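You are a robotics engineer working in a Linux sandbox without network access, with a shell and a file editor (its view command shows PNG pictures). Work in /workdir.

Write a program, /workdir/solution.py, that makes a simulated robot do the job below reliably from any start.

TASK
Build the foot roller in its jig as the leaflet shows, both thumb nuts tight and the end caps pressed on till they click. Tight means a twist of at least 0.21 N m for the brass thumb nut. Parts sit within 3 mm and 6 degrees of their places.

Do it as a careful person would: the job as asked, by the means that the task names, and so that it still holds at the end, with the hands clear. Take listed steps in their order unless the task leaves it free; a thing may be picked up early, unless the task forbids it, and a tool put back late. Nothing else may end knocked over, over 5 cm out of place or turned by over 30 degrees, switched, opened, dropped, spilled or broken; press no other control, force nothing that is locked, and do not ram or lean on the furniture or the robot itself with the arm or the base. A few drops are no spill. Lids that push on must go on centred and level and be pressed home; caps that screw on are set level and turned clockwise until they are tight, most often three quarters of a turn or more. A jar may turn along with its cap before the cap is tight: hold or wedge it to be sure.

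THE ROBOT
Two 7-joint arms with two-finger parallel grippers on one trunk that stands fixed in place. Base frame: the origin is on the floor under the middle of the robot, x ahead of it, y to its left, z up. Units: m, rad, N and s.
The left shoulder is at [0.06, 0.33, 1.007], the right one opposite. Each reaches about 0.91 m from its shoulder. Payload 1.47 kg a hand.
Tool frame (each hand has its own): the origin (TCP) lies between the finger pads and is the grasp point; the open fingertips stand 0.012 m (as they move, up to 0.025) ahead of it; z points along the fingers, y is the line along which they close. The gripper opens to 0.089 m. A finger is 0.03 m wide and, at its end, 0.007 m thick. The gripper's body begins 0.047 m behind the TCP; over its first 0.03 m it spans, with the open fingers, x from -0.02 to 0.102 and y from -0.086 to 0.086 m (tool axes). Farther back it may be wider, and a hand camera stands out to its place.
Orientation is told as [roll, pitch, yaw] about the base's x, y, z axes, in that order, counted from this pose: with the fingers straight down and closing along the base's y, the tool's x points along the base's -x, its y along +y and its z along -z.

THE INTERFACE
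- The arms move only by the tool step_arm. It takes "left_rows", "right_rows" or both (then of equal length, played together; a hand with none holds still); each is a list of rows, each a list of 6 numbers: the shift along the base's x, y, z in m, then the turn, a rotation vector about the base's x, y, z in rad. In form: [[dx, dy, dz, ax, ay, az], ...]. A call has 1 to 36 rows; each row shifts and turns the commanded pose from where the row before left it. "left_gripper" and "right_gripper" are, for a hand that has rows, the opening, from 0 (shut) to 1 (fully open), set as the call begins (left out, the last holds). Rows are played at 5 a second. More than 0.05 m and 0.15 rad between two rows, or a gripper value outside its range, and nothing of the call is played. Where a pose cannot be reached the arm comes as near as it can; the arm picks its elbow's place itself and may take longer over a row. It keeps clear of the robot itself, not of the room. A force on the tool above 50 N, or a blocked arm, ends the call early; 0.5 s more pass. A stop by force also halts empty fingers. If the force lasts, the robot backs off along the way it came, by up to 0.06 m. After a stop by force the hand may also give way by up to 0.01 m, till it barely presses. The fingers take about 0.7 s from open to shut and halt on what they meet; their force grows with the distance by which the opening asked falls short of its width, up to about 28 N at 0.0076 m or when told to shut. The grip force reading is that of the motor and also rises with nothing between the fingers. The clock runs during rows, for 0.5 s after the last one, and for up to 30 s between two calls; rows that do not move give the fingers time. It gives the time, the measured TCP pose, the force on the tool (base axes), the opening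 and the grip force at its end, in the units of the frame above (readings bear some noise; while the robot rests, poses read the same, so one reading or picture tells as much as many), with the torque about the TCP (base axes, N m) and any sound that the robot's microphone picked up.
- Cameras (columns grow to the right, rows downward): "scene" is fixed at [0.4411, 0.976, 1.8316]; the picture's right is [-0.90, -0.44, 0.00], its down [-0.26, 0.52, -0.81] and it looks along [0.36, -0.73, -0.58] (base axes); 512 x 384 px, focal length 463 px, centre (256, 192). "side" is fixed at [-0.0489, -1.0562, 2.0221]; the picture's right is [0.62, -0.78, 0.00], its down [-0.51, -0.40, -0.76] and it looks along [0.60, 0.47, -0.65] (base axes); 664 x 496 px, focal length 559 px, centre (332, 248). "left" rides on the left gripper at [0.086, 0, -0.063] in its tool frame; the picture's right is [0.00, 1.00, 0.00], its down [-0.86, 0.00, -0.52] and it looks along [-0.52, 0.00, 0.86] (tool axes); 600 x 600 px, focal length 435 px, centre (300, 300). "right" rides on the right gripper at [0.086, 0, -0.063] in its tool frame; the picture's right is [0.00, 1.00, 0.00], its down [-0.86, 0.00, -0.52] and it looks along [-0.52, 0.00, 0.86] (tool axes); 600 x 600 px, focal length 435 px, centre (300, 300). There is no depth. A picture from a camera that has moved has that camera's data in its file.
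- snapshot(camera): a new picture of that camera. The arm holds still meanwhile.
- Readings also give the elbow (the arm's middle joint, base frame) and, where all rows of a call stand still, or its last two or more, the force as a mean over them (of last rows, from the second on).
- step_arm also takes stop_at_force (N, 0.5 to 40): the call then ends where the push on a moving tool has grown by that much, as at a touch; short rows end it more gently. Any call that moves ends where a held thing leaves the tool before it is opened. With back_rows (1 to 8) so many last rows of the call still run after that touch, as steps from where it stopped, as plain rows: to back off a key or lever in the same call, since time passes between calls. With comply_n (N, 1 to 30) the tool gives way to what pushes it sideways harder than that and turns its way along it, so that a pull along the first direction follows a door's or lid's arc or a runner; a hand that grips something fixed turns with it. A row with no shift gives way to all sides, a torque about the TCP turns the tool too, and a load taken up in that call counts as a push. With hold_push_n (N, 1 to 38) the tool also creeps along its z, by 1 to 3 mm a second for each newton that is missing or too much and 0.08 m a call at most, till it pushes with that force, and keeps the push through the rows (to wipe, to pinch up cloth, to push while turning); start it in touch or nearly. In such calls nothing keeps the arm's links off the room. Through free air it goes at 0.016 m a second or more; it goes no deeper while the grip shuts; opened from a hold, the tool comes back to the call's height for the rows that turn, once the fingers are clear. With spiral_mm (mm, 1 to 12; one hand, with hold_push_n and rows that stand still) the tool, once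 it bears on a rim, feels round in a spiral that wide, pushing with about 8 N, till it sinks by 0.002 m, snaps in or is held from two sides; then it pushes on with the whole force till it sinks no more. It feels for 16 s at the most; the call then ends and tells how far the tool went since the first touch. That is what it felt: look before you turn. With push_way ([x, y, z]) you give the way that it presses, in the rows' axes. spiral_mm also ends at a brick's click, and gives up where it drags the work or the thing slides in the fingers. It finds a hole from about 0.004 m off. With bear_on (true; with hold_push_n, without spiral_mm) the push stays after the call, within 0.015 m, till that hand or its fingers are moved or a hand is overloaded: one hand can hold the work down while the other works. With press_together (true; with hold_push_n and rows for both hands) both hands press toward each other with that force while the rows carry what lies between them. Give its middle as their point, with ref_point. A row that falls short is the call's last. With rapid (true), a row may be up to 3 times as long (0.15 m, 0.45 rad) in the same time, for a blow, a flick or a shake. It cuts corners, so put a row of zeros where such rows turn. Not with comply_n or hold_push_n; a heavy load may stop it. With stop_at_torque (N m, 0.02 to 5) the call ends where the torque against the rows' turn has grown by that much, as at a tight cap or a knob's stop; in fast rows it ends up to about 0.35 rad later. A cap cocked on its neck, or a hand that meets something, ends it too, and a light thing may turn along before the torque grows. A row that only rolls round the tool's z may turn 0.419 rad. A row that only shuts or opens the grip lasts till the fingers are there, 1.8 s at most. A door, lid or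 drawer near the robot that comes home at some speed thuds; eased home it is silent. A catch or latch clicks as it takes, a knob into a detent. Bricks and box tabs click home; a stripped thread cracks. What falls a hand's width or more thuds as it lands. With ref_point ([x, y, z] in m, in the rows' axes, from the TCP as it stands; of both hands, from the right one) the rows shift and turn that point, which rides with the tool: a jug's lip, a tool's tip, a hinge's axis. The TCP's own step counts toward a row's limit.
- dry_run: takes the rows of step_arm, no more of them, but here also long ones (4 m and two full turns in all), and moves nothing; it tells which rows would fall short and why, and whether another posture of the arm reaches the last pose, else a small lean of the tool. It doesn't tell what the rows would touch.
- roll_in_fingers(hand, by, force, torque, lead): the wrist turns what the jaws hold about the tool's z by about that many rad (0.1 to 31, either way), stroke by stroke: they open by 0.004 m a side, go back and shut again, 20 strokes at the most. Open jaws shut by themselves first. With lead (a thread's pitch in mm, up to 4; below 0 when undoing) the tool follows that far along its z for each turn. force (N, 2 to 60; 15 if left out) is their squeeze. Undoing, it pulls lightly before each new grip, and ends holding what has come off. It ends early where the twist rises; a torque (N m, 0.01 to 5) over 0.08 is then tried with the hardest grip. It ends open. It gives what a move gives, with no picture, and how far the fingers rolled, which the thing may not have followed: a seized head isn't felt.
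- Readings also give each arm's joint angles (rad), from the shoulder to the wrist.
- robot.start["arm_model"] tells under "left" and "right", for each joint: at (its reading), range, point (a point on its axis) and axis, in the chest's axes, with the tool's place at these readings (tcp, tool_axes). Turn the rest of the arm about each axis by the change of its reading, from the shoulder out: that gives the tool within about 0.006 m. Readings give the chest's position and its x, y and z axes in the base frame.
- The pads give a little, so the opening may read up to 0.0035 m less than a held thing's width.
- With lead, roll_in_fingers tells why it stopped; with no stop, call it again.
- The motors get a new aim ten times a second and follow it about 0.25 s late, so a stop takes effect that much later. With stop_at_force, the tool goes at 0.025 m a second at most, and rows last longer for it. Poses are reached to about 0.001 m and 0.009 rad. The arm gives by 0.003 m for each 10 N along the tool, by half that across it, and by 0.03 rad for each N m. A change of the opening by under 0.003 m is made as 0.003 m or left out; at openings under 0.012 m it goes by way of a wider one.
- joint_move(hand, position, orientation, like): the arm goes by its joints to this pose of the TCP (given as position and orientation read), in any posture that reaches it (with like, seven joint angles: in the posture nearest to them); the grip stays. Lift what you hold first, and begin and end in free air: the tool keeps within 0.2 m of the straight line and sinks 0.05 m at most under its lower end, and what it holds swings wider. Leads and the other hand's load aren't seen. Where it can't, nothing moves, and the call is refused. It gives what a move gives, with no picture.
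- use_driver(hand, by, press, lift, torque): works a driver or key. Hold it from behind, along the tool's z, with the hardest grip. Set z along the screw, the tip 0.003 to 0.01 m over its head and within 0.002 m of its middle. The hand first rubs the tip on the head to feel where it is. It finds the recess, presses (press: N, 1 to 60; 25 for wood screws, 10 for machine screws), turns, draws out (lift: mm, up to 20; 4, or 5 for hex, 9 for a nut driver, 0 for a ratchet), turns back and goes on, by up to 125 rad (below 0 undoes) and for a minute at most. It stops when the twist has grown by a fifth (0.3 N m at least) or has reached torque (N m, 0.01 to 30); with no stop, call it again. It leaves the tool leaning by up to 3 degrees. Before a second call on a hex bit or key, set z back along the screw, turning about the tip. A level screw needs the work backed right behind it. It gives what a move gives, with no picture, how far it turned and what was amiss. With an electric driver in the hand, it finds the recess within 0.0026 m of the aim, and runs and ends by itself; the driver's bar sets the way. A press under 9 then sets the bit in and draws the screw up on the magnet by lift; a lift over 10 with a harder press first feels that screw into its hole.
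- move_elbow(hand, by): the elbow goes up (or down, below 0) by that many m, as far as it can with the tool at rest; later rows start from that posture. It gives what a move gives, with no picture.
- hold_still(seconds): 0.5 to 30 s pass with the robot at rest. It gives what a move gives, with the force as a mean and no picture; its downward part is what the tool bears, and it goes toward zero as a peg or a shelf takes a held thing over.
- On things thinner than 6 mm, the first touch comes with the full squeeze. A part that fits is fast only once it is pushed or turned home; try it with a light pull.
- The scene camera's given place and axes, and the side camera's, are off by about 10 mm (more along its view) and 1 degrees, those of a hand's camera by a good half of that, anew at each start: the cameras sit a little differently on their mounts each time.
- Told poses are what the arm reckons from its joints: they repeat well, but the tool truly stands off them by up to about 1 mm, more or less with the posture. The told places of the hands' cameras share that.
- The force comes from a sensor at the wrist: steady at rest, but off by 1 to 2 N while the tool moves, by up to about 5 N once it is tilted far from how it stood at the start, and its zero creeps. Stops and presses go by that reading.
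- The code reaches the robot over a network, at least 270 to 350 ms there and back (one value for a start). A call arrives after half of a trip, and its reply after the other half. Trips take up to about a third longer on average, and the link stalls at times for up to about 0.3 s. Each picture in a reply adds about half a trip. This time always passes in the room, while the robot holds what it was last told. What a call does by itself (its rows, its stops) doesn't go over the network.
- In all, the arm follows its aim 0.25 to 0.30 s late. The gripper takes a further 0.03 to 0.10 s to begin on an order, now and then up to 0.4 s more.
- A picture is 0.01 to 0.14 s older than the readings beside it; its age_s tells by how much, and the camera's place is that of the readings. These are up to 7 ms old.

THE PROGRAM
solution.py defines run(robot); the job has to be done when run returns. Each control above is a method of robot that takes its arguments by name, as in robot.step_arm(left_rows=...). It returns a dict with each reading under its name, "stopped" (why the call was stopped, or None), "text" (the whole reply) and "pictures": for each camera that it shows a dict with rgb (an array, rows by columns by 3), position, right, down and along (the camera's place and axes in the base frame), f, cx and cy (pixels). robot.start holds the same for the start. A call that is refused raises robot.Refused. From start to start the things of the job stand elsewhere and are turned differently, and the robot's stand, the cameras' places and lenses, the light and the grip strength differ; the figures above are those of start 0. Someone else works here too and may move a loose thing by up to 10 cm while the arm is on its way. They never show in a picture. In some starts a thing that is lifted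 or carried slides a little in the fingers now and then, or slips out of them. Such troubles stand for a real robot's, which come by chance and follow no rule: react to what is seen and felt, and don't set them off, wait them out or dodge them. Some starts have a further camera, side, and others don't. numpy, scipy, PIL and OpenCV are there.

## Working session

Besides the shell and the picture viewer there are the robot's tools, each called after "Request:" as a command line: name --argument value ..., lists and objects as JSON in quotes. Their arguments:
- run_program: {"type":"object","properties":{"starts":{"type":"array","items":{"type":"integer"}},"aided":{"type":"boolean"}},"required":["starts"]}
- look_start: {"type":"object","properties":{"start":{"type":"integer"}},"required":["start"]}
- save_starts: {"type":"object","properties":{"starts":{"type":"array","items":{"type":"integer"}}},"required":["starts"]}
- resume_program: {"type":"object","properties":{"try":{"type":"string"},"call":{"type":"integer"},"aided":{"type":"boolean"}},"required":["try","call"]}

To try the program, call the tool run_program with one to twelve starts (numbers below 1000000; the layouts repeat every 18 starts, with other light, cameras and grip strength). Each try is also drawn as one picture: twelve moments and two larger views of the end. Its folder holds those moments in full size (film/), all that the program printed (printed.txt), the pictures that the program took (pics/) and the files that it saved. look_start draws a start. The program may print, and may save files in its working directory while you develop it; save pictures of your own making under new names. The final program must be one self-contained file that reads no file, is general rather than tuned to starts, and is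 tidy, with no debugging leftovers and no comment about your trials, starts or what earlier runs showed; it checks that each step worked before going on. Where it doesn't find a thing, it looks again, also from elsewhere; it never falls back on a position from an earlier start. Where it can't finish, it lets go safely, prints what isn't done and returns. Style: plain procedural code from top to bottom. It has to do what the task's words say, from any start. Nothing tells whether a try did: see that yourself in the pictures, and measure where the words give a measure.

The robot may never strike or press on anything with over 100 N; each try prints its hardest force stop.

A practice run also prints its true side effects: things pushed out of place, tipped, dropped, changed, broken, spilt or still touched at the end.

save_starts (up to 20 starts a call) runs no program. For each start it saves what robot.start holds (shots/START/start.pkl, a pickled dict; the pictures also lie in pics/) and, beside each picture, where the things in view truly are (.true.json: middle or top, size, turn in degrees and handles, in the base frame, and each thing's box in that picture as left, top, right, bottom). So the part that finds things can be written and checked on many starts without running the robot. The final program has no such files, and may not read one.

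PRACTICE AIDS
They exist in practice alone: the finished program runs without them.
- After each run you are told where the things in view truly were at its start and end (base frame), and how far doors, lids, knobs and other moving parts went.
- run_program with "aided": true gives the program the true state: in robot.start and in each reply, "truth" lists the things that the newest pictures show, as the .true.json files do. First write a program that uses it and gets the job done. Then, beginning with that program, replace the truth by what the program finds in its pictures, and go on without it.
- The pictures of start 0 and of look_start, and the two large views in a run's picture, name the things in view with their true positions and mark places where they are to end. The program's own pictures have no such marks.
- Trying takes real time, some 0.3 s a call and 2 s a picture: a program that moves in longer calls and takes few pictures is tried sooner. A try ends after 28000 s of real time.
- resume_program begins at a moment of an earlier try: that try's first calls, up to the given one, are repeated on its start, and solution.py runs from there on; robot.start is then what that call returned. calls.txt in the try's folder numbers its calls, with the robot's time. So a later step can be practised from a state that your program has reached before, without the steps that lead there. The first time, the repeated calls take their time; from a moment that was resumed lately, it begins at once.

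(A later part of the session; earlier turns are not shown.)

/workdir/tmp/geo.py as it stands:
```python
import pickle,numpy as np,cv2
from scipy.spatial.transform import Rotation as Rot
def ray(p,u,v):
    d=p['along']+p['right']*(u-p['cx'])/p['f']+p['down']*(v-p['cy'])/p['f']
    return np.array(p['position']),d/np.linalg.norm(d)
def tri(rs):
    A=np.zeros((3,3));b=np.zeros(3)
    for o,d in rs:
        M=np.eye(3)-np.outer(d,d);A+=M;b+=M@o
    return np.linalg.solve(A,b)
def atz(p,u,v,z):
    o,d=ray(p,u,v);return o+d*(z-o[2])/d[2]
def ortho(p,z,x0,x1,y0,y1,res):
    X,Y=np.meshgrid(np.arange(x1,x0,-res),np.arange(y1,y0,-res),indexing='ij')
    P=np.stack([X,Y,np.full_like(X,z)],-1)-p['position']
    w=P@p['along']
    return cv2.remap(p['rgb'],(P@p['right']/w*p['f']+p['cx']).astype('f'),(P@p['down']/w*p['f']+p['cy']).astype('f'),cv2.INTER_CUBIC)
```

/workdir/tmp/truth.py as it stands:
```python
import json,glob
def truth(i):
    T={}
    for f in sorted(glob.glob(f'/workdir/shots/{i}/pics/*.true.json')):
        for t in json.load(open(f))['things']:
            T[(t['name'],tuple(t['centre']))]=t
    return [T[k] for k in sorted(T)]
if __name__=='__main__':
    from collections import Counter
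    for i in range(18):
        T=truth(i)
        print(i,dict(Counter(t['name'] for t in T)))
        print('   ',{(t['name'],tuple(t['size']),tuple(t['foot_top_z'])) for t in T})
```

View /workdir/tmp/a.png

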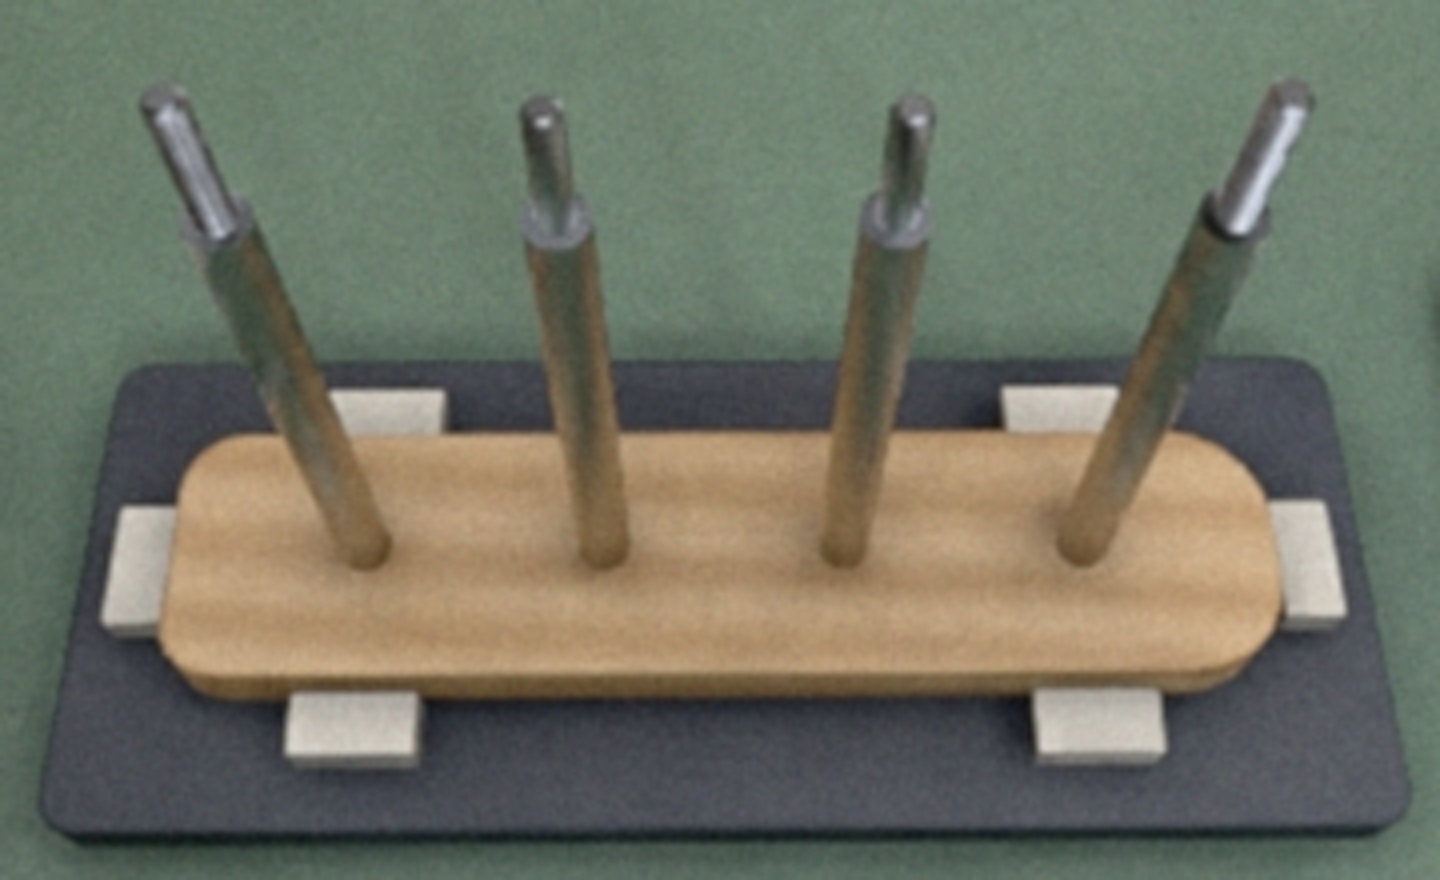

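View /workdir/tmp/b.png

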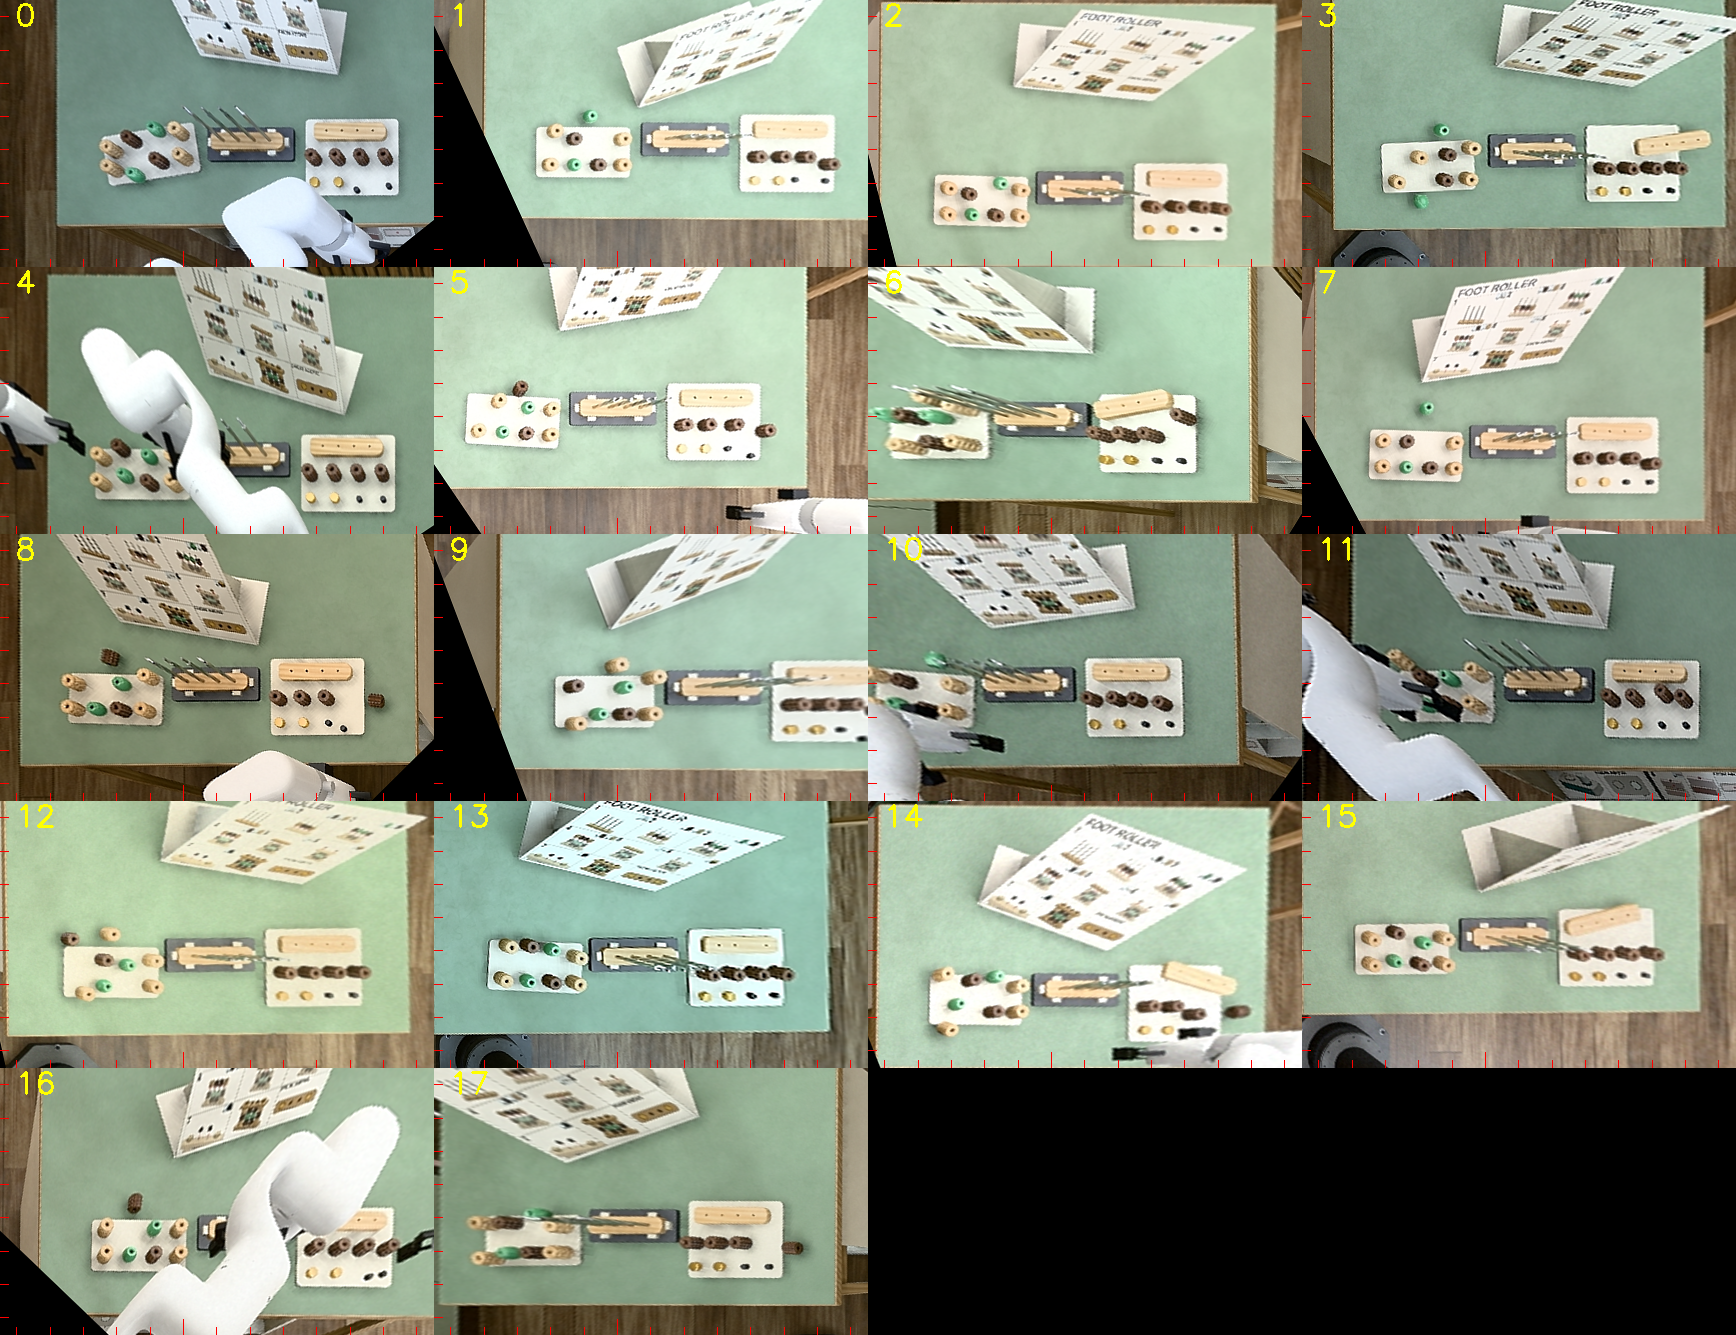

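```bash
cd /workdir
python3 -c "
import pickle,numpy as np,cv2
from scipy.spatial.transform import Rotation as Rot
acc=[];ims=[]
for i in range(18):
    s=pickle.load(open(f'shots/{i}/start.pkl','rb'))
    for h in ['left','right']:
        p=s['pictures'][h]
        R=Rot.from_euler('xyz',s[h+'_orientation']).as_matrix()@np.diag([-1,1,-1])
        g=p['rgb'].max(2)
        m=cv2.medianBlur(g,3)<45
        n,l,st,c=cv2.connectedComponentsWithStats(m.astype('u1'))
        a=st[l[560,40]];b=st[l[560,560]]
        if i<7: print(i,h,p['f'],s[h+'_width'],(R.T@(p['position']-s[h+'_position'])).round(4),(R.T@p['along']).round(4),a[:4],b[:4])
        acc.append(m); ims.append(p['rgb'])
A=(np.mean(acc,0)*255).astype('u1')[380:]
B=np.clip(ims[5][380:,:,::-1].astype(float)*3,0,255).astype('u1')
cv2.imwrite('tmp/a.png',cv2.resize(np.vstack([cv2.cvtColor(A,cv2.COLOR_GRAY2BGR),B]),None,fx=2.2,fy=2.2,interpolation=cv2.INTER_CUBIC))
"
```

```text
0 left 435.0 0.0887 [ 0.0855  0.0011 -0.0641] [-5.165e-01  6.000e-04  8.563e-01] [  0 408 123 192] [467 410 133 190]
0 right 435.0 0.0887 [ 0.0871  0.0001 -0.0643] [-5.171e-01 -4.000e-04  8.559e-01] [  0 409 123 191] [464 409 136 191]
1 left 435.0 0.0888 [ 0.0853  0.0009 -0.0638] [-5.167e-01 -3.000e-04  8.562e-01] [  0 393  98 207] [481 394 119 206]
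1 right 435.0 0.0888 [ 0.0872  0.0003 -0.0641] [-5.167e-01  2.000e-04  8.562e-01] [  0 406 121 194] [450 411 150 189]
2 left 435.0 0.0887 [ 0.0853  0.001  -0.0637] [-5.174e-01 -5.000e-04  8.558e-01] [  0 400 104 200] [457 402 143 198]
2 right 435.0 0.0887 [ 0.087   0.0001 -0.0643] [-0.518  -0.001   0.8554] [  0 387 121 213] [480 387 120 213]
3 left 435.0 0.0888 [ 0.0852  0.0008 -0.0639] [-5.179e-01  1.000e-04  8.554e-01] [  0 421 109 179] [447 420 153 180]
3 right 435.0 0.0888 [ 0.0871  0.0001 -0.064 ] [-0.5181  0.0016  0.8553] [  0 391 137 209] [455 387 145 213]
4 left 435.0 0.0888 [ 0.0852  0.0008 -0.0634] [-0.5167  0.001   0.8562] [  0 424 115 176] [507 425  93 175]
4 right 435.0 0.0888 [ 0.0872  0.0001 -0.064 ] [-5.169e-01  3.000e-04  8.561e-01] [  0 395 117 205] [435 397 165 203]
5 left 435.0 0.089 [ 0.0851  0.0008 -0.0638] [-0.5165  0.      0.8562] [  0 403 130 197] [472 401 128 199]
5 right 435.0 0.089 [ 0.0872  0.0004 -0.064 ] [-5.173e-01 -1.000e-04  8.557e-01] [  0 365 148 235] [331 365 269 235]
6 left 435.0 0.0888 [ 0.0853  0.0008 -0.0636] [-5.184e-01 -4.000e-04  8.551e-01] [  0 401 133 199] [466 397 134 203]
6 right 435.0 0.0888 [ 0.0873  0.0005 -0.0641] [-5.181e-01 -4.000e-04  8.553e-01] [  0   0 600 600] [501 419  99 181]
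```

View /workdir/tmp/a.png

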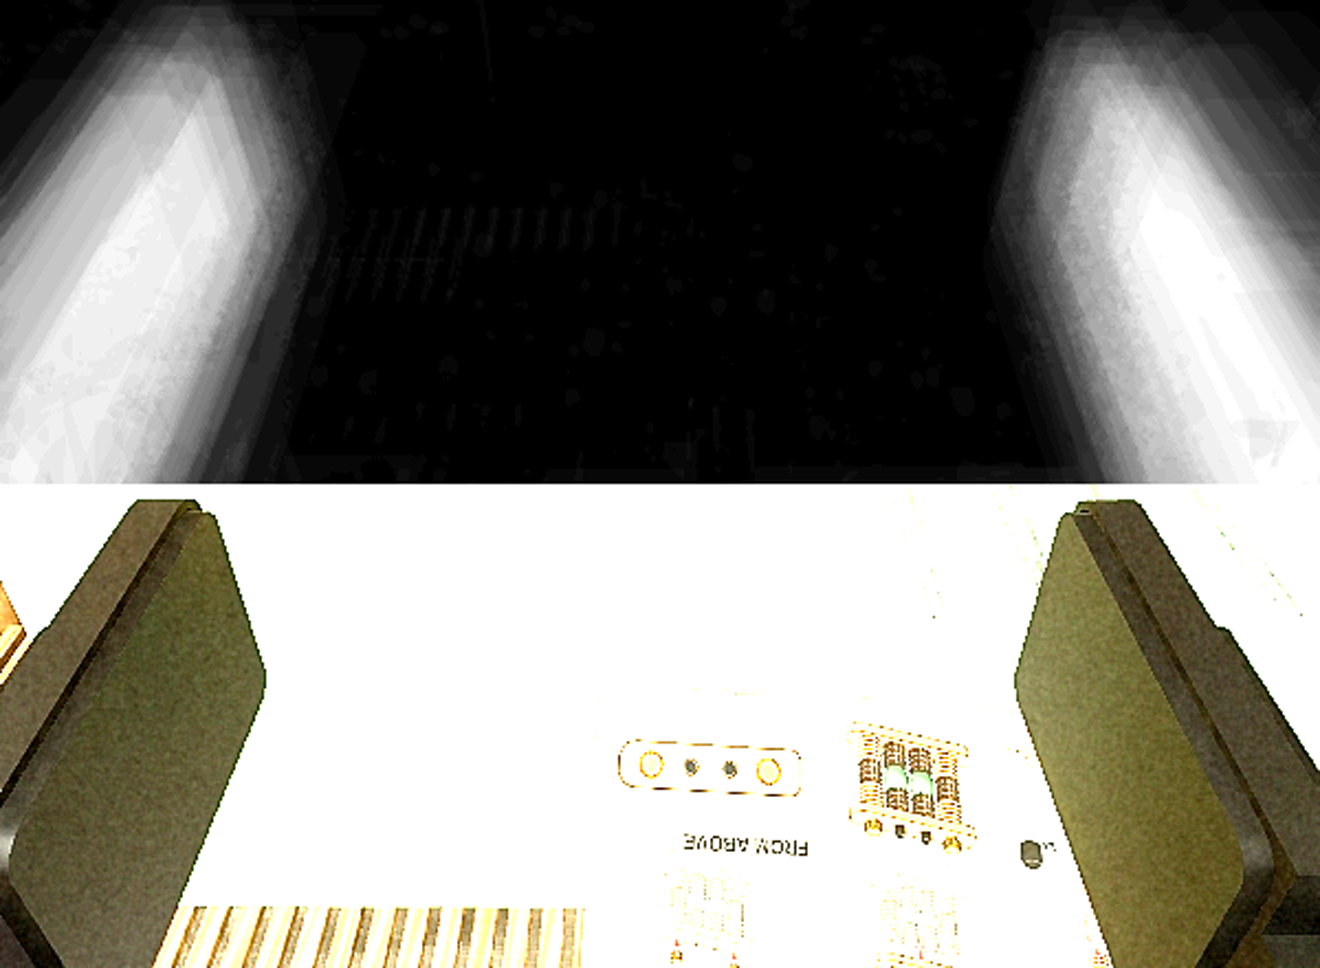

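```bash
cd /workdir; python3 -c "
import pickle,numpy as np
for i in range(18):
    s=pickle.load(open(f'shots/{i}/start.pkl','rb'))
    print(i,s['left_joint angles'],s['right_joint angles'])
"
cat > solution.py <<'E'
import numpy as np, pickle, time
from scipy.spatial.transform import Rotation as Rot
R0=np.diag([-1.,1,-1])
def Rm(rpy): return Rot.from_euler('xyz',rpy).as_matrix()@R0
def lean(az,tilt,roll=0): return Rot.from_euler('ZYZ',[az,-tilt,np.pi+roll]).as_matrix()@R0
def run(robot):
    st=dict(robot.start)
    shots=[]
    def go(h,p,Rb,g=None):
        p0=np.array(st[h+'_position']); Ra=Rm(st[h+'_orientation'])
        d=np.array(p)-p0; w=Rot.from_matrix(Rb@Ra.T).as_rotvec()
        n=int(max(np.linalg.norm(d)/0.04,np.linalg.norm(w)/0.12))+1
        kw={h+'_rows':[list(np.r_[d,w]/n)]*n+[[0.]*6]*2}
        if g is not None: kw[h+'_gripper']=g
        r=robot.step_arm(**kw); st.update(r)
        print(h,np.round(p,3),st[h+'_position'],st[h+'_joint angles'],st[h+'_elbow'],st[h+'_force'],r['stopped'],[l for l in r['text'].split('\n') if 'reach' in l])
        return r
    def snap(h,tag=''):
        r=robot.snapshot(camera=h)
        shots.append((h,r['pictures'][h],dict(((k,v) for k,v in st.items() if k not in('pictures','arm_model')),tag=tag,truth=r.get('truth'))))
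    def cam(h,target,dist,az,tilt,roll=0,tag=''):
        R=lean(az,tilt,roll)
        c=np.array(target)-R@np.array([-0.517,0,0.856])*dist
        go(h,c-R@np.array([0.086,0,-0.063]),R); snap(h,tag)
    go('right',[0.45,-0.45,1.08],Rm([0,0,1.6]))
    go('right',[0.5,-0.4,1.05],lean(0,.5)); 
    go('left',[0.45,0.45,1.08],Rm([0,0,-1.6]))
    go('left',[0.5,0.4,1.05],lean(0,.5)); 
    J=[0.73,-0.2,0.765]
    cam('right',[0.68,-0.5,.75],0.33,0,.54,tag='survey')
    for g in [0.7,0.45,0.2,0.0,1.0]:
        go('right',[0.62,-0.45,1.0],lean(0,.54),g); go('right',[0.62,-0.45,1.0],lean(0,.54),g); snap('right','fingers')
    for a in [(0.32,0,.54,0),(0.28,0.3,.54,0),(0.3,-.5,.54,0),(0.3,.7,.54,0),(0.32,0,.9,0),(0.32,0.,.35,0),(0.36,0.2,.5,0.9),(0.36,0.2,.5,-0.9),(0.33,0,0.8,0.5),(0.33,0.3,0.8,-0.5)]:
        cam('right',J,*a,tag='jig')
    for y in [-.269,-.223,-.177,-.131]:
        go('right',[.73,y,.95],lean(0.2,.45)); snap('right','rod')
    go('right',[0.6,-0.3,1.0],lean(0,.54))
    cam('right',[0.66,-0.5,.75],0.2,0,.54,tag='hover')
    go('right',[0.6,-0.3,1.0],lean(0,.54))
    for p,t in [([.73,.069,.92],.3),([.73,.069,.92],.45),([.73,.069,.92],.6),([.75,-.3,.9],0),([.76,-.33,.9],0),([.77,-.33,.9],0)]:
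        p0=np.array(st['right_position']); Ra=Rm(st['right_orientation']); Rb=lean(np.arctan2(p[1]+.33,p[0]-.06),t)
        r=robot.dry_run(right_rows=[list(np.r_[np.array(p)-p0,Rot.from_matrix(Rb@Ra.T).as_rotvec()])]); print(p,t,r)
    go('right',[0.5,-0.45,1.0],lean(0,.54))
    cam('left',[0.68,0.1,.75],0.33,0,.54,tag='survey')
    for a in [(0.3,-.5,.54,0),(0.3,0.3,.54,0),(0.3,-.2,.9,0),(0.3,-.2,.2,0),(0.33,-0.2,.5,0.9),(0.33,-0.2,.5,-0.9),(0.2,-0.3,.54,0)]:
        cam('left',[0.70,0.05,.75],*a,tag='tray')
    go('left',[0.5,0.3,1.05],lean(0,.5))
    go('left',[0.5,0.05,1.0],Rot.from_euler('ZY',[-np.pi/2,-1.2]).as_matrix()@lean(0,0))
    for az in [0,np.pi/2]:
      for g in [1,0.45]:
        go('right',[0.5,-0.2,0.92],lean(az,0),g); go('right',[0.5,-0.2,0.92],lean(az,0),g); snap('left','other')
    pickle.dump(shots,open('shots.pkl','wb'))
E
```

```text
0 [-1.503, -0.377, 0.803, 1.791, 0.269, 1.62, 2.419] [-0.658, -0.276, -0.314, 1.962, -0.084, 1.445, 2.192]
1 [-1.068, -0.311, 0.494, 1.979, 0.145, 1.433, 2.52] [-0.693, -0.281, -0.283, 2.066, -0.079, 1.342, 2.192]
2 [0.859, -0.257, -0.182, 1.897, -0.045, 1.496, -2.456] [1.293, -0.834, -0.677, 2.117, -0.487, 1.714, -2.421]
3 [-1.073, -0.305, 0.476, 2.016, 0.141, 1.4, 2.503] [1.258, -0.855, -0.675, 2.175, -0.494, 1.681, -2.428]
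4 [0.569, -0.159, 0.126, 1.881, 0.019, 1.419, -2.452] [1.155, -0.869, -0.599, 2.131, -0.452, 1.766, -2.492]
5 [-0.773, -0.248, 0.014, 1.871, 0.005, 1.522, 2.382] [1.461, -0.372, -0.867, 2.012, -0.284, 1.382, -2.457]
6 [0.646, -0.396, -0.269, 2.11, -0.103, 1.415, -2.728] [1.122, -0.45, -0.424, 1.946, -0.182, 1.611, -2.414]
7 [1.026, -0.393, -0.358, 2.084, -0.134, 1.424, -2.428] [1.127, -0.735, -0.428, 2.091, -0.288, 1.728, -2.388]
8 [-0.126, 0.147, -0.525, 1.691, 0.075, 1.326, 2.478] [-0.737, -0.248, -0.127, 1.845, -0.033, 1.543, 2.279]
9 [0.585, -0.209, 0.07, 1.826, 0.014, 1.524, -2.489] [-1.183, -0.269, 0.115, 2.033, 0.031, 1.375, 2.061]
10 [0.654, -0.403, -0.291, 2.241, -0.117, 1.292, -2.723] [1.435, -0.515, -0.845, 2.096, -0.382, 1.415, -2.421]
11 [0.436, 0.138, 0.243, 1.398, -0.033, 1.609, -2.464] [1.297, -0.764, -0.702, 2.126, -0.464, 1.639, -2.429]
12 [-0.841, -0.269, 0.162, 1.986, 0.042, 1.422, 2.449] [1.314, -0.74, -0.703, 2.079, -0.452, 1.658, -2.431]
13 [0.871, -0.276, -0.199, 1.948, -0.054, 1.466, -2.454] [1.395, -0.571, -0.808, 2.11, -0.405, 1.459, -2.423]
14 [0.895, -0.321, -0.232, 2.032, -0.08, 1.422, -2.456] [1.306, -0.862, -0.654, 2.068, -0.49, 1.794, -2.416]
15 [1.052, -0.421, -0.374, 1.943, -0.15, 1.593, -2.436] [-0.62, -0.248, -0.162, 1.843, -0.04, 1.545, 2.367]
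16 [0.867, -0.274, -0.197, 1.892, -0.054, 1.518, -2.459] [-1.077, -0.689, 0.731, 2.197, 0.442, 1.501, 2.637]
17 [0.873, -0.278, -0.204, 1.904, -0.056, 1.51, -2.461] [1.107, -0.627, -0.429, 2.079, -0.246, 1.644, -2.407]
```

Request:
run_program --starts '[0]' --aided true

```text
start 0: the program ran to its end; ended at 146 s after 90 calls; force stops 0; side effects: none; picture: runs/004_start0/film.png
truly, at the start (base frame, m): ribbed roller middle [0.648, 0.2, 0.768], turned -81.0 degrees; studded roller middle [0.734, 0.142, 0.768], turned -81.0 degrees; studded roller middle [0.678, -0.541, 0.768], turned -90.0 degrees; ribbed roller middle [0.682, -0.01, 0.768], turned -81.0 degrees; studded roller middle [0.678, -0.399, 0.768], turned -90.0 degrees; jade roller middle [0.628, 0.129, 0.768], turned -135.0 degrees; jade roller middle [0.764, 0.068, 0.768], turned -168.0 degrees; studded roller middle [0.678, -0.612, 0.768], turned -90.0 degrees; ribbed roller middle [0.705, 0.201, 0.768], turned 94.0 degrees; studded roller middle [0.678, -0.47, 0.768], turned -90.0 degrees; studded roller middle [0.671, 0.06, 0.768], turned -81.0 degrees; ribbed roller middle [0.757, 0.002, 0.768], turned -81.0 degrees; side bar middle [0.76, -0.505, 0.757], turned -90.0 degrees; brass thumb nut middle [0.608, -0.399, 0.758], turned 90.0 degrees; black end cap middle [0.587, -0.522, 0.757], turned 134.0 degrees; brass thumb nut middle [0.608, -0.47, 0.758], turned 90.0 degrees
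truly, at the end (base frame, m): ribbed roller middle [0.648, 0.2, 0.768], turned -81.0 degrees; studded roller middle [0.734, 0.142, 0.768], turned -81.0 degrees; studded roller middle [0.678, -0.541, 0.768], turned -90.0 degrees; ribbed roller middle [0.682, -0.01, 0.768], turned -81.0 degrees; studded roller middle [0.678, -0.399, 0.768], turned -90.0 degrees; jade roller middle [0.628, 0.129, 0.768], turned -135.0 degrees; jade roller middle [0.764, 0.068, 0.768], turned -168.0 degrees; studded roller middle [0.678, -0.612, 0.768], turned -90.0 degrees; ribbed roller middle [0.705, 0.201, 0.768], turned 94.0 degrees; studded roller middle [0.678, -0.47, 0.768], turned -90.0 degrees; studded roller middle [0.671, 0.06, 0.768], turned -81.0 degrees; ribbed roller middle [0.757, 0.002, 0.768], turned -81.0 degrees; side bar middle [0.76, -0.505, 0.757], turned -90.0 degrees; brass thumb nut middle [0.608, -0.399, 0.758], turned 90.0 degrees; black end cap middle [0.587, -0.522, 0.757], turned 134.0 degrees; brass thumb nut middle [0.608, -0.47, 0.758], turned 90.0 degrees
8, 1.091, 1.813, -0.881, 0.586, 0.445] [0.2491, 0.3889, 1.2301] [-0.4, 0.2, -0.2] None []
left [0.661 0.038 0.952] [0.6614, 0.0381, 0.9518] [-0.024, 0.574, 0.752, 1.588, -1.014, 0.977, 1.417] [0.2518, 0.2991, 1.2319] [-0.2, 0.1, 0.0] None []
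left [0.593 0.072 0.925] [0.5939, 0.0723, 0.9248] [-0.251, 0.243, 0.693, 2.149, -1.936, 0.297, 1.977] [0.1751, 0.3249, 1.282] [-0.1, 0.3, -0.2] None []
left [0.729 0.044 0.954] [0.7284, 0.0437, 0.9535] [0.086, 0.96, 0.766, 0.862, -0.696, 1.318, 0.457] [0.318, 0.2711, 1.1439] [-0.5, 0.0, 0.0] None []
left [0.655 0.127 0.968] [0.6556, 0.1272, 0.9677] [-0.389, 0.326, 0.784, 1.918, -0.565, 0.543, 1.428] [0.194, 0.345, 1.2729] [-0.3, 0.0, -0.2] None []
left [ 0.629 -0.003  0.968] [0.6286, -0.0036, 0.9678] [-0.243, 0.56, 0.997, 1.71, -0.948, 0.812, 0.049] [0.2449, 0.3307, 1.2401] [0.0, 0.1, -0.3] None []
left [0.661 0.062 0.852] [0.6605, 0.0625, 0.8517] [-0.225, 0.649, 0.7, 1.843, -1.131, 0.415, 0.932] [0.271, 0.3441, 1.216] [-0.3, 0.3, -0.1] None []
left [0.5  0.3  1.05] [0.5008, 0.2999, 1.0497] [-0.614, -0.59, 0.606, 2.426, 0.492, 0.754, -0.295] [-0.027, 0.2321, 1.274] [0.1, -0.1, -0.8] None []
left [0.5  0.05 1.  ] [0.4993, 0.05, 1.0002] [0.075, 0.072, 0.101, 2.21, 1.389, 1.197, -2.218] [0.132, 0.319, 1.2959] [-0.1, 0.3, -0.4] None []
right [ 0.5  -0.2   0.92] [0.5004, -0.1998, 0.9206] [1.059, 0.028, -0.777, 2.155, 0.023, 0.969, 0.271] [0.115, -0.308, 1.2991] [0.6, 0.1, -0.3] None []
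right [ 0.5  -0.2   0.92] [0.5002, -0.2002, 0.9195] [1.059, 0.019, -0.777, 2.168, 0.019, 0.953, 0.274] [0.1129, -0.31, 1.2991] [0.7, 0.0, -0.4] None []
right [ 0.5  -0.2   0.92] [0.5, -0.2003, 0.9199] [1.059, 0.023, -0.777, 2.164, 0.019, 0.962, 0.272] [0.114, -0.3101, 1.299] [0.6, 0.3, 0.2] None []
right [ 0.5  -0.2   0.92] [0.4996, -0.1994, 0.9199] [1.059, 0.021, -0.775, 2.164, 0.019, 0.962, 0.274] [0.1128, -0.3099, 1.2991] [0.4, 0.0, 0.1] None []
right [ 0.5  -0.2   0.92] [0.4996, -0.1995, 0.9199] [0.979, 0.019, -0.691, 2.166, 0.007, 0.96, -1.288] [0.1128, -0.3099, 1.2991] [0.5, 0.0, -0.1] None []
right [ 0.5  -0.2   0.92] [0.5, -0.2004, 0.92] [0.976, 0.021, -0.693, 2.162, 0.019, 0.962, -1.302] [0.1141, -0.3102, 1.2991] [0.5, 0.0, -0.2] None []
right [ 0.5  -0.2   0.92] [0.5002, -0.2001, 0.9205] [0.974, 0.024, -0.691, 2.157, 0.021, 0.97, -1.302] [0.115, -0.3089, 1.299] [0.2, 0.0, -0.2] None []
right [ 0.5  -0.2   0.92] [0.5, -0.2002, 0.9197] [0.974, 0.026, -0.691, 2.159, 0.023, 0.967, -1.302] [0.115, -0.3089, 1.299] [0.5, 0.3, 0.0] None []
```

```bash
cd /workdir; grep -v "^left" runs/004_start0/printed.txt | sed -n '3,4p;14,38p' | cut -c1-420; python3 -c "
import pickle,numpy as np,cv2
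S=pickle.load(open('runs/004_start0/shots.pkl','rb'))
print([(i,s['tag']) for i,(h,p,s) in enumerate(S)])
ims=[p['rgb'][:,:,::-1] for h,p,s in S]
cv2.imwrite('tmp/a.png',np.vstack([np.hstack([ims[i] for i in r]) for r in [(0,6,17),(20,28,4)]]))
cv2.imwrite('tmp/b.png',np.vstack([np.hstack([ims[i] for i in r]) for r in [(29,30),(31,32)]]))
"
```

```text
right [ 0.64  -0.5    0.982] [0.6396, -0.5004, 0.9809] [0.168, 0.159, -0.499, 2.025, 0.506, 0.506, -0.693] [0.1549, -0.339, 1.289] [0.9, 1.0, -0.8] None []
right [ 0.62 -0.45  1.  ] [0.6204, -0.4498, 1.0007] [0.258, 0.012, -0.492, 2.138, 0.265, 0.482, -0.428] [0.1141, -0.3411, 1.2989] [1.0, 1.1, -0.9] None []
right [ 0.69  -0.2    0.987] [0.6892, -0.2003, 0.9866] [0.586, 0.264, -0.389, 1.887, -0.037, 0.485, 0.265] [0.174, -0.278, 1.2771] [1.2, 1.3, -0.9] None []
right [ 0.691 -0.212  0.947] [0.6915, -0.2123, 0.9469] [0.337, 0.297, -0.164, 1.944, 0.286, 0.375, -0.344] [0.19, -0.293, 1.272] [1.3, 1.4, -1.0] None []
right [ 0.695 -0.181  0.967] [0.6941, -0.1804, 0.9668] [0.878, 0.447, -0.646, 1.717, -0.206, 0.691, 0.967] [0.1898, -0.2239, 1.253] [0.8, 1.0, -0.9] None []
right [ 0.699 -0.226  0.967] [0.7001, -0.2254, 0.9668] [0.099, 0.326, -0.002, 1.789, 0.52, 0.635, -0.965] [0.203, -0.3162, 1.2679] [0.8, 1.5, -0.6] None []
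right [ 0.614 -0.2    0.958] [0.6136, -0.2003, 0.9579] [1.532, 0.271, -1.175, 2.435, 0.503, -0.253, -0.061] [0.112, -0.234, 1.284] [1.5, 1.9, -1.4] None []
right [ 0.732 -0.2    0.99 ] [0.732, -0.2, 0.9901] [0.836, 0.646, -0.878, 1.422, 0.536, 0.955, -0.087] [0.2259, -0.206, 1.2212] [0.5, 0.6, -0.4] None []
right [ 0.653 -0.136  1.01 ] [0.653, -0.1362, 1.0108] [1.061, 0.234, -0.78, 1.897, 0.175, 0.581, -0.887] [0.143, -0.257, 1.2829] [1.0, 1.1, -1.0] None []
right [ 0.684 -0.289  1.01 ] [0.6837, -0.2898, 1.0087] [1.011, 0.344, -1.065, 1.864, 0.614, 0.677, 0.344] [0.164, -0.2509, 1.274] [0.8, 1.3, -0.9] None []
right [ 0.624 -0.159  0.971] [0.624, -0.1591, 0.9716] [1.63, 0.305, -1.337, 2.314, -0.072, 0.0, -0.007] [0.1051, -0.228, 1.2829] [1.4, 1.7, -1.4] None []
right [ 0.641 -0.27   0.971] [0.6411, -0.2688, 0.9714] [0.539, 0.079, -0.358, 2.227, 1.157, 0.11, -0.717] [0.1309, -0.309, 1.2951] [1.3, 2.1, -1.3] None []
right [ 0.73  -0.269  0.95 ] [0.7305, -0.2694, 0.9496] [0.518, 0.468, -0.511, 1.695, 0.464, 0.62, -0.421] [0.223, -0.2669, 1.2481] [1.1, 0.9, -0.8] None []
right [ 0.73  -0.223  0.95 ] [0.7293, -0.2229, 0.9503] [0.585, 0.482, -0.508, 1.674, 0.428, 0.62, -0.318] [0.221, -0.254, 1.2451] [0.8, 1.3, -1.0] None []
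right [ 0.73  -0.177  0.95 ] [0.7308, -0.1775, 0.9494] [0.682, 0.527, -0.548, 1.628, 0.407, 0.628, -0.22] [0.2221, -0.2339, 1.2382] [0.4, 0.5, -0.7] None []
right [ 0.73  -0.131  0.95 ] [0.7295, -0.1309, 0.9501] [0.74, 0.565, -0.546, 1.569, 0.374, 0.648, -0.12] [0.2222, -0.2191, 1.23] [0.8, 1.1, -0.7] None []
right [ 0.6 -0.3  1. ] [0.6, -0.3004, 0.9995] [0.869, -0.138, -0.801, 2.264, -0.272, 0.454, 0.258] [0.0861, -0.357, 1.3019] [0.7, 1.5, -0.9] None []
right [ 0.619 -0.5    0.852] [0.6199, -0.4996, 0.852] [0.351, 0.412, -0.651, 2.112, 1.216, 0.374, -1.288] [0.2168, -0.3071, 1.259] [1.0, 1.6, -1.4] None []
right [ 0.6 -0.3  1. ] [0.5996, -0.3, 0.9996] [0.993, -0.164, -0.92, 2.267, -0.363, 0.454, 0.332] [0.0861, -0.366, 1.301] [1.5, 1.4, -0.9] None []
[0.73, 0.069, 0.92] 0.3 {'stopped': None, 'text': 'every row is in reach', 'every row is in reach': '', 'truth': [{'name': 'ribbed roller', 'centre': [0.648, 0.2, 0.768], 'size': [0.04, 0.038, 0.038], 'yaw': -81.0, 'tilt': 0, 'foot_top_z': [0.749, 0.787]}, {'name': 'studded roller', 'centre': [0.734, 0.142, 0.768], 'size': [0.04, 0.038, 0.038], 'yaw': -81.0, 'tilt': 0, 'foot_top_z': [0.749, 0.787]}, {'name': 'studded
[0.73, 0.069, 0.92] 0.45 {'stopped': None, 'text': 'every row is in reach', 'every row is in reach': '', 'truth': [{'name': 'ribbed roller', 'centre': [0.648, 0.2, 0.768], 'size': [0.04, 0.038, 0.038], 'yaw': -81.0, 'tilt': 0, 'foot_top_z': [0.749, 0.787]}, {'name': 'studded roller', 'centre': [0.734, 0.142, 0.768], 'size': [0.04, 0.038, 0.038], 'yaw': -81.0, 'tilt': 0, 'foot_top_z': [0.749, 0.787]}, {'name': 'studde
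[0.73, 0.069, 0.92] 0.6 {'stopped': None, 'text': 'every row is in reach', 'every row is in reach': '', 'truth': [{'name': 'ribbed roller', 'centre': [0.648, 0.2, 0.768], 'size': [0.04, 0.038, 0.038], 'yaw': -81.0, 'tilt': 0, 'foot_top_z': [0.749, 0.787]}, {'name': 'studded roller', 'centre': [0.734, 0.142, 0.768], 'size': [0.04, 0.038, 0.038], 'yaw': -81.0, 'tilt': 0, 'foot_top_z': [0.749, 0.787]}, {'name': 'studded
[0.75, -0.3, 0.9] 0 {'stopped': None, 'text': 'every row is in reach', 'every row is in reach': '', 'truth': [{'name': 'ribbed roller', 'centre': [0.648, 0.2, 0.768], 'size': [0.04, 0.038, 0.038], 'yaw': -81.0, 'tilt': 0, 'foot_top_z': [0.749, 0.787]}, {'name': 'studded roller', 'centre': [0.734, 0.142, 0.768], 'size': [0.04, 0.038, 0.038], 'yaw': -81.0, 'tilt': 0, 'foot_top_z': [0.749, 0.787]}, {'name': 'studded rol
[0.76, -0.33, 0.9] 0 {'stopped': None, 'text': 'every row is in reach', 'every row is in reach': '', 'truth': [{'name': 'ribbed roller', 'centre': [0.648, 0.2, 0.768], 'size': [0.04, 0.038, 0.038], 'yaw': -81.0, 'tilt': 0, 'foot_top_z': [0.749, 0.787]}, {'name': 'studded roller', 'centre': [0.734, 0.142, 0.768], 'size': [0.04, 0.038, 0.038], 'yaw': -81.0, 'tilt': 0, 'foot_top_z': [0.749, 0.787]}, {'name': 'studded ro
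[0.77, -0.33, 0.9] 0 {'stopped': None, 'text': 'every row is in reach', 'every row is in reach': '', 'truth': [{'name': 'ribbed roller', 'centre': [0.648, 0.2, 0.768], 'size': [0.04, 0.038, 0.038], 'yaw': -81.0, 'tilt': 0, 'foot_top_z': [0.749, 0.787]}, {'name': 'studded roller', 'centre': [0.734, 0.142, 0.768], 'size': [0.04, 0.038, 0.038], 'yaw': -81.0, 'tilt': 0, 'foot_top_z': [0.749, 0.787]}, {'name': 'studded ro
right [ 0.5  -0.45  1.  ] [0.4998, -0.45, 1.0004] [0.653, -0.63, -0.923, 2.499, -0.642, 0.583, 0.161] [-0.0307, -0.4532, 1.2619] [1.3, 1.1, -1.0] None []
right [ 0.5  -0.2   0.92] [0.5004, -0.1998, 0.9206] [1.059, 0.028, -0.777, 2.155, 0.023, 0.969, 0.271] [0.115, -0.308, 1.2991] [0.6, 0.1, -0.3] None []
[(0, 'survey'), (1, 'fingers'), (2, 'fingers'), (3, 'fingers'), (4, 'fingers'), (5, 'fingers'), (6, 'jig'), (7, 'jig'), (8, 'jig'), (9, 'jig'), (10, 'jig'), (11, 'jig'), (12, 'jig'), (13, 'jig'), (14, 'jig'), (15, 'jig'), (16, 'rod'), (17, 'rod'), (18, 'rod'), (19, 'rod'), (20, 'hover'), (21, 'survey'), (22, 'tray'), (23, 'tray'), (24, 'tray'), (25, 'tray'), (26, 'tray'), (27, 'tray'), (28, 'tray'), (29, 'other'), (30, 'other'), (31, 'other'), (32, 'other')]
```

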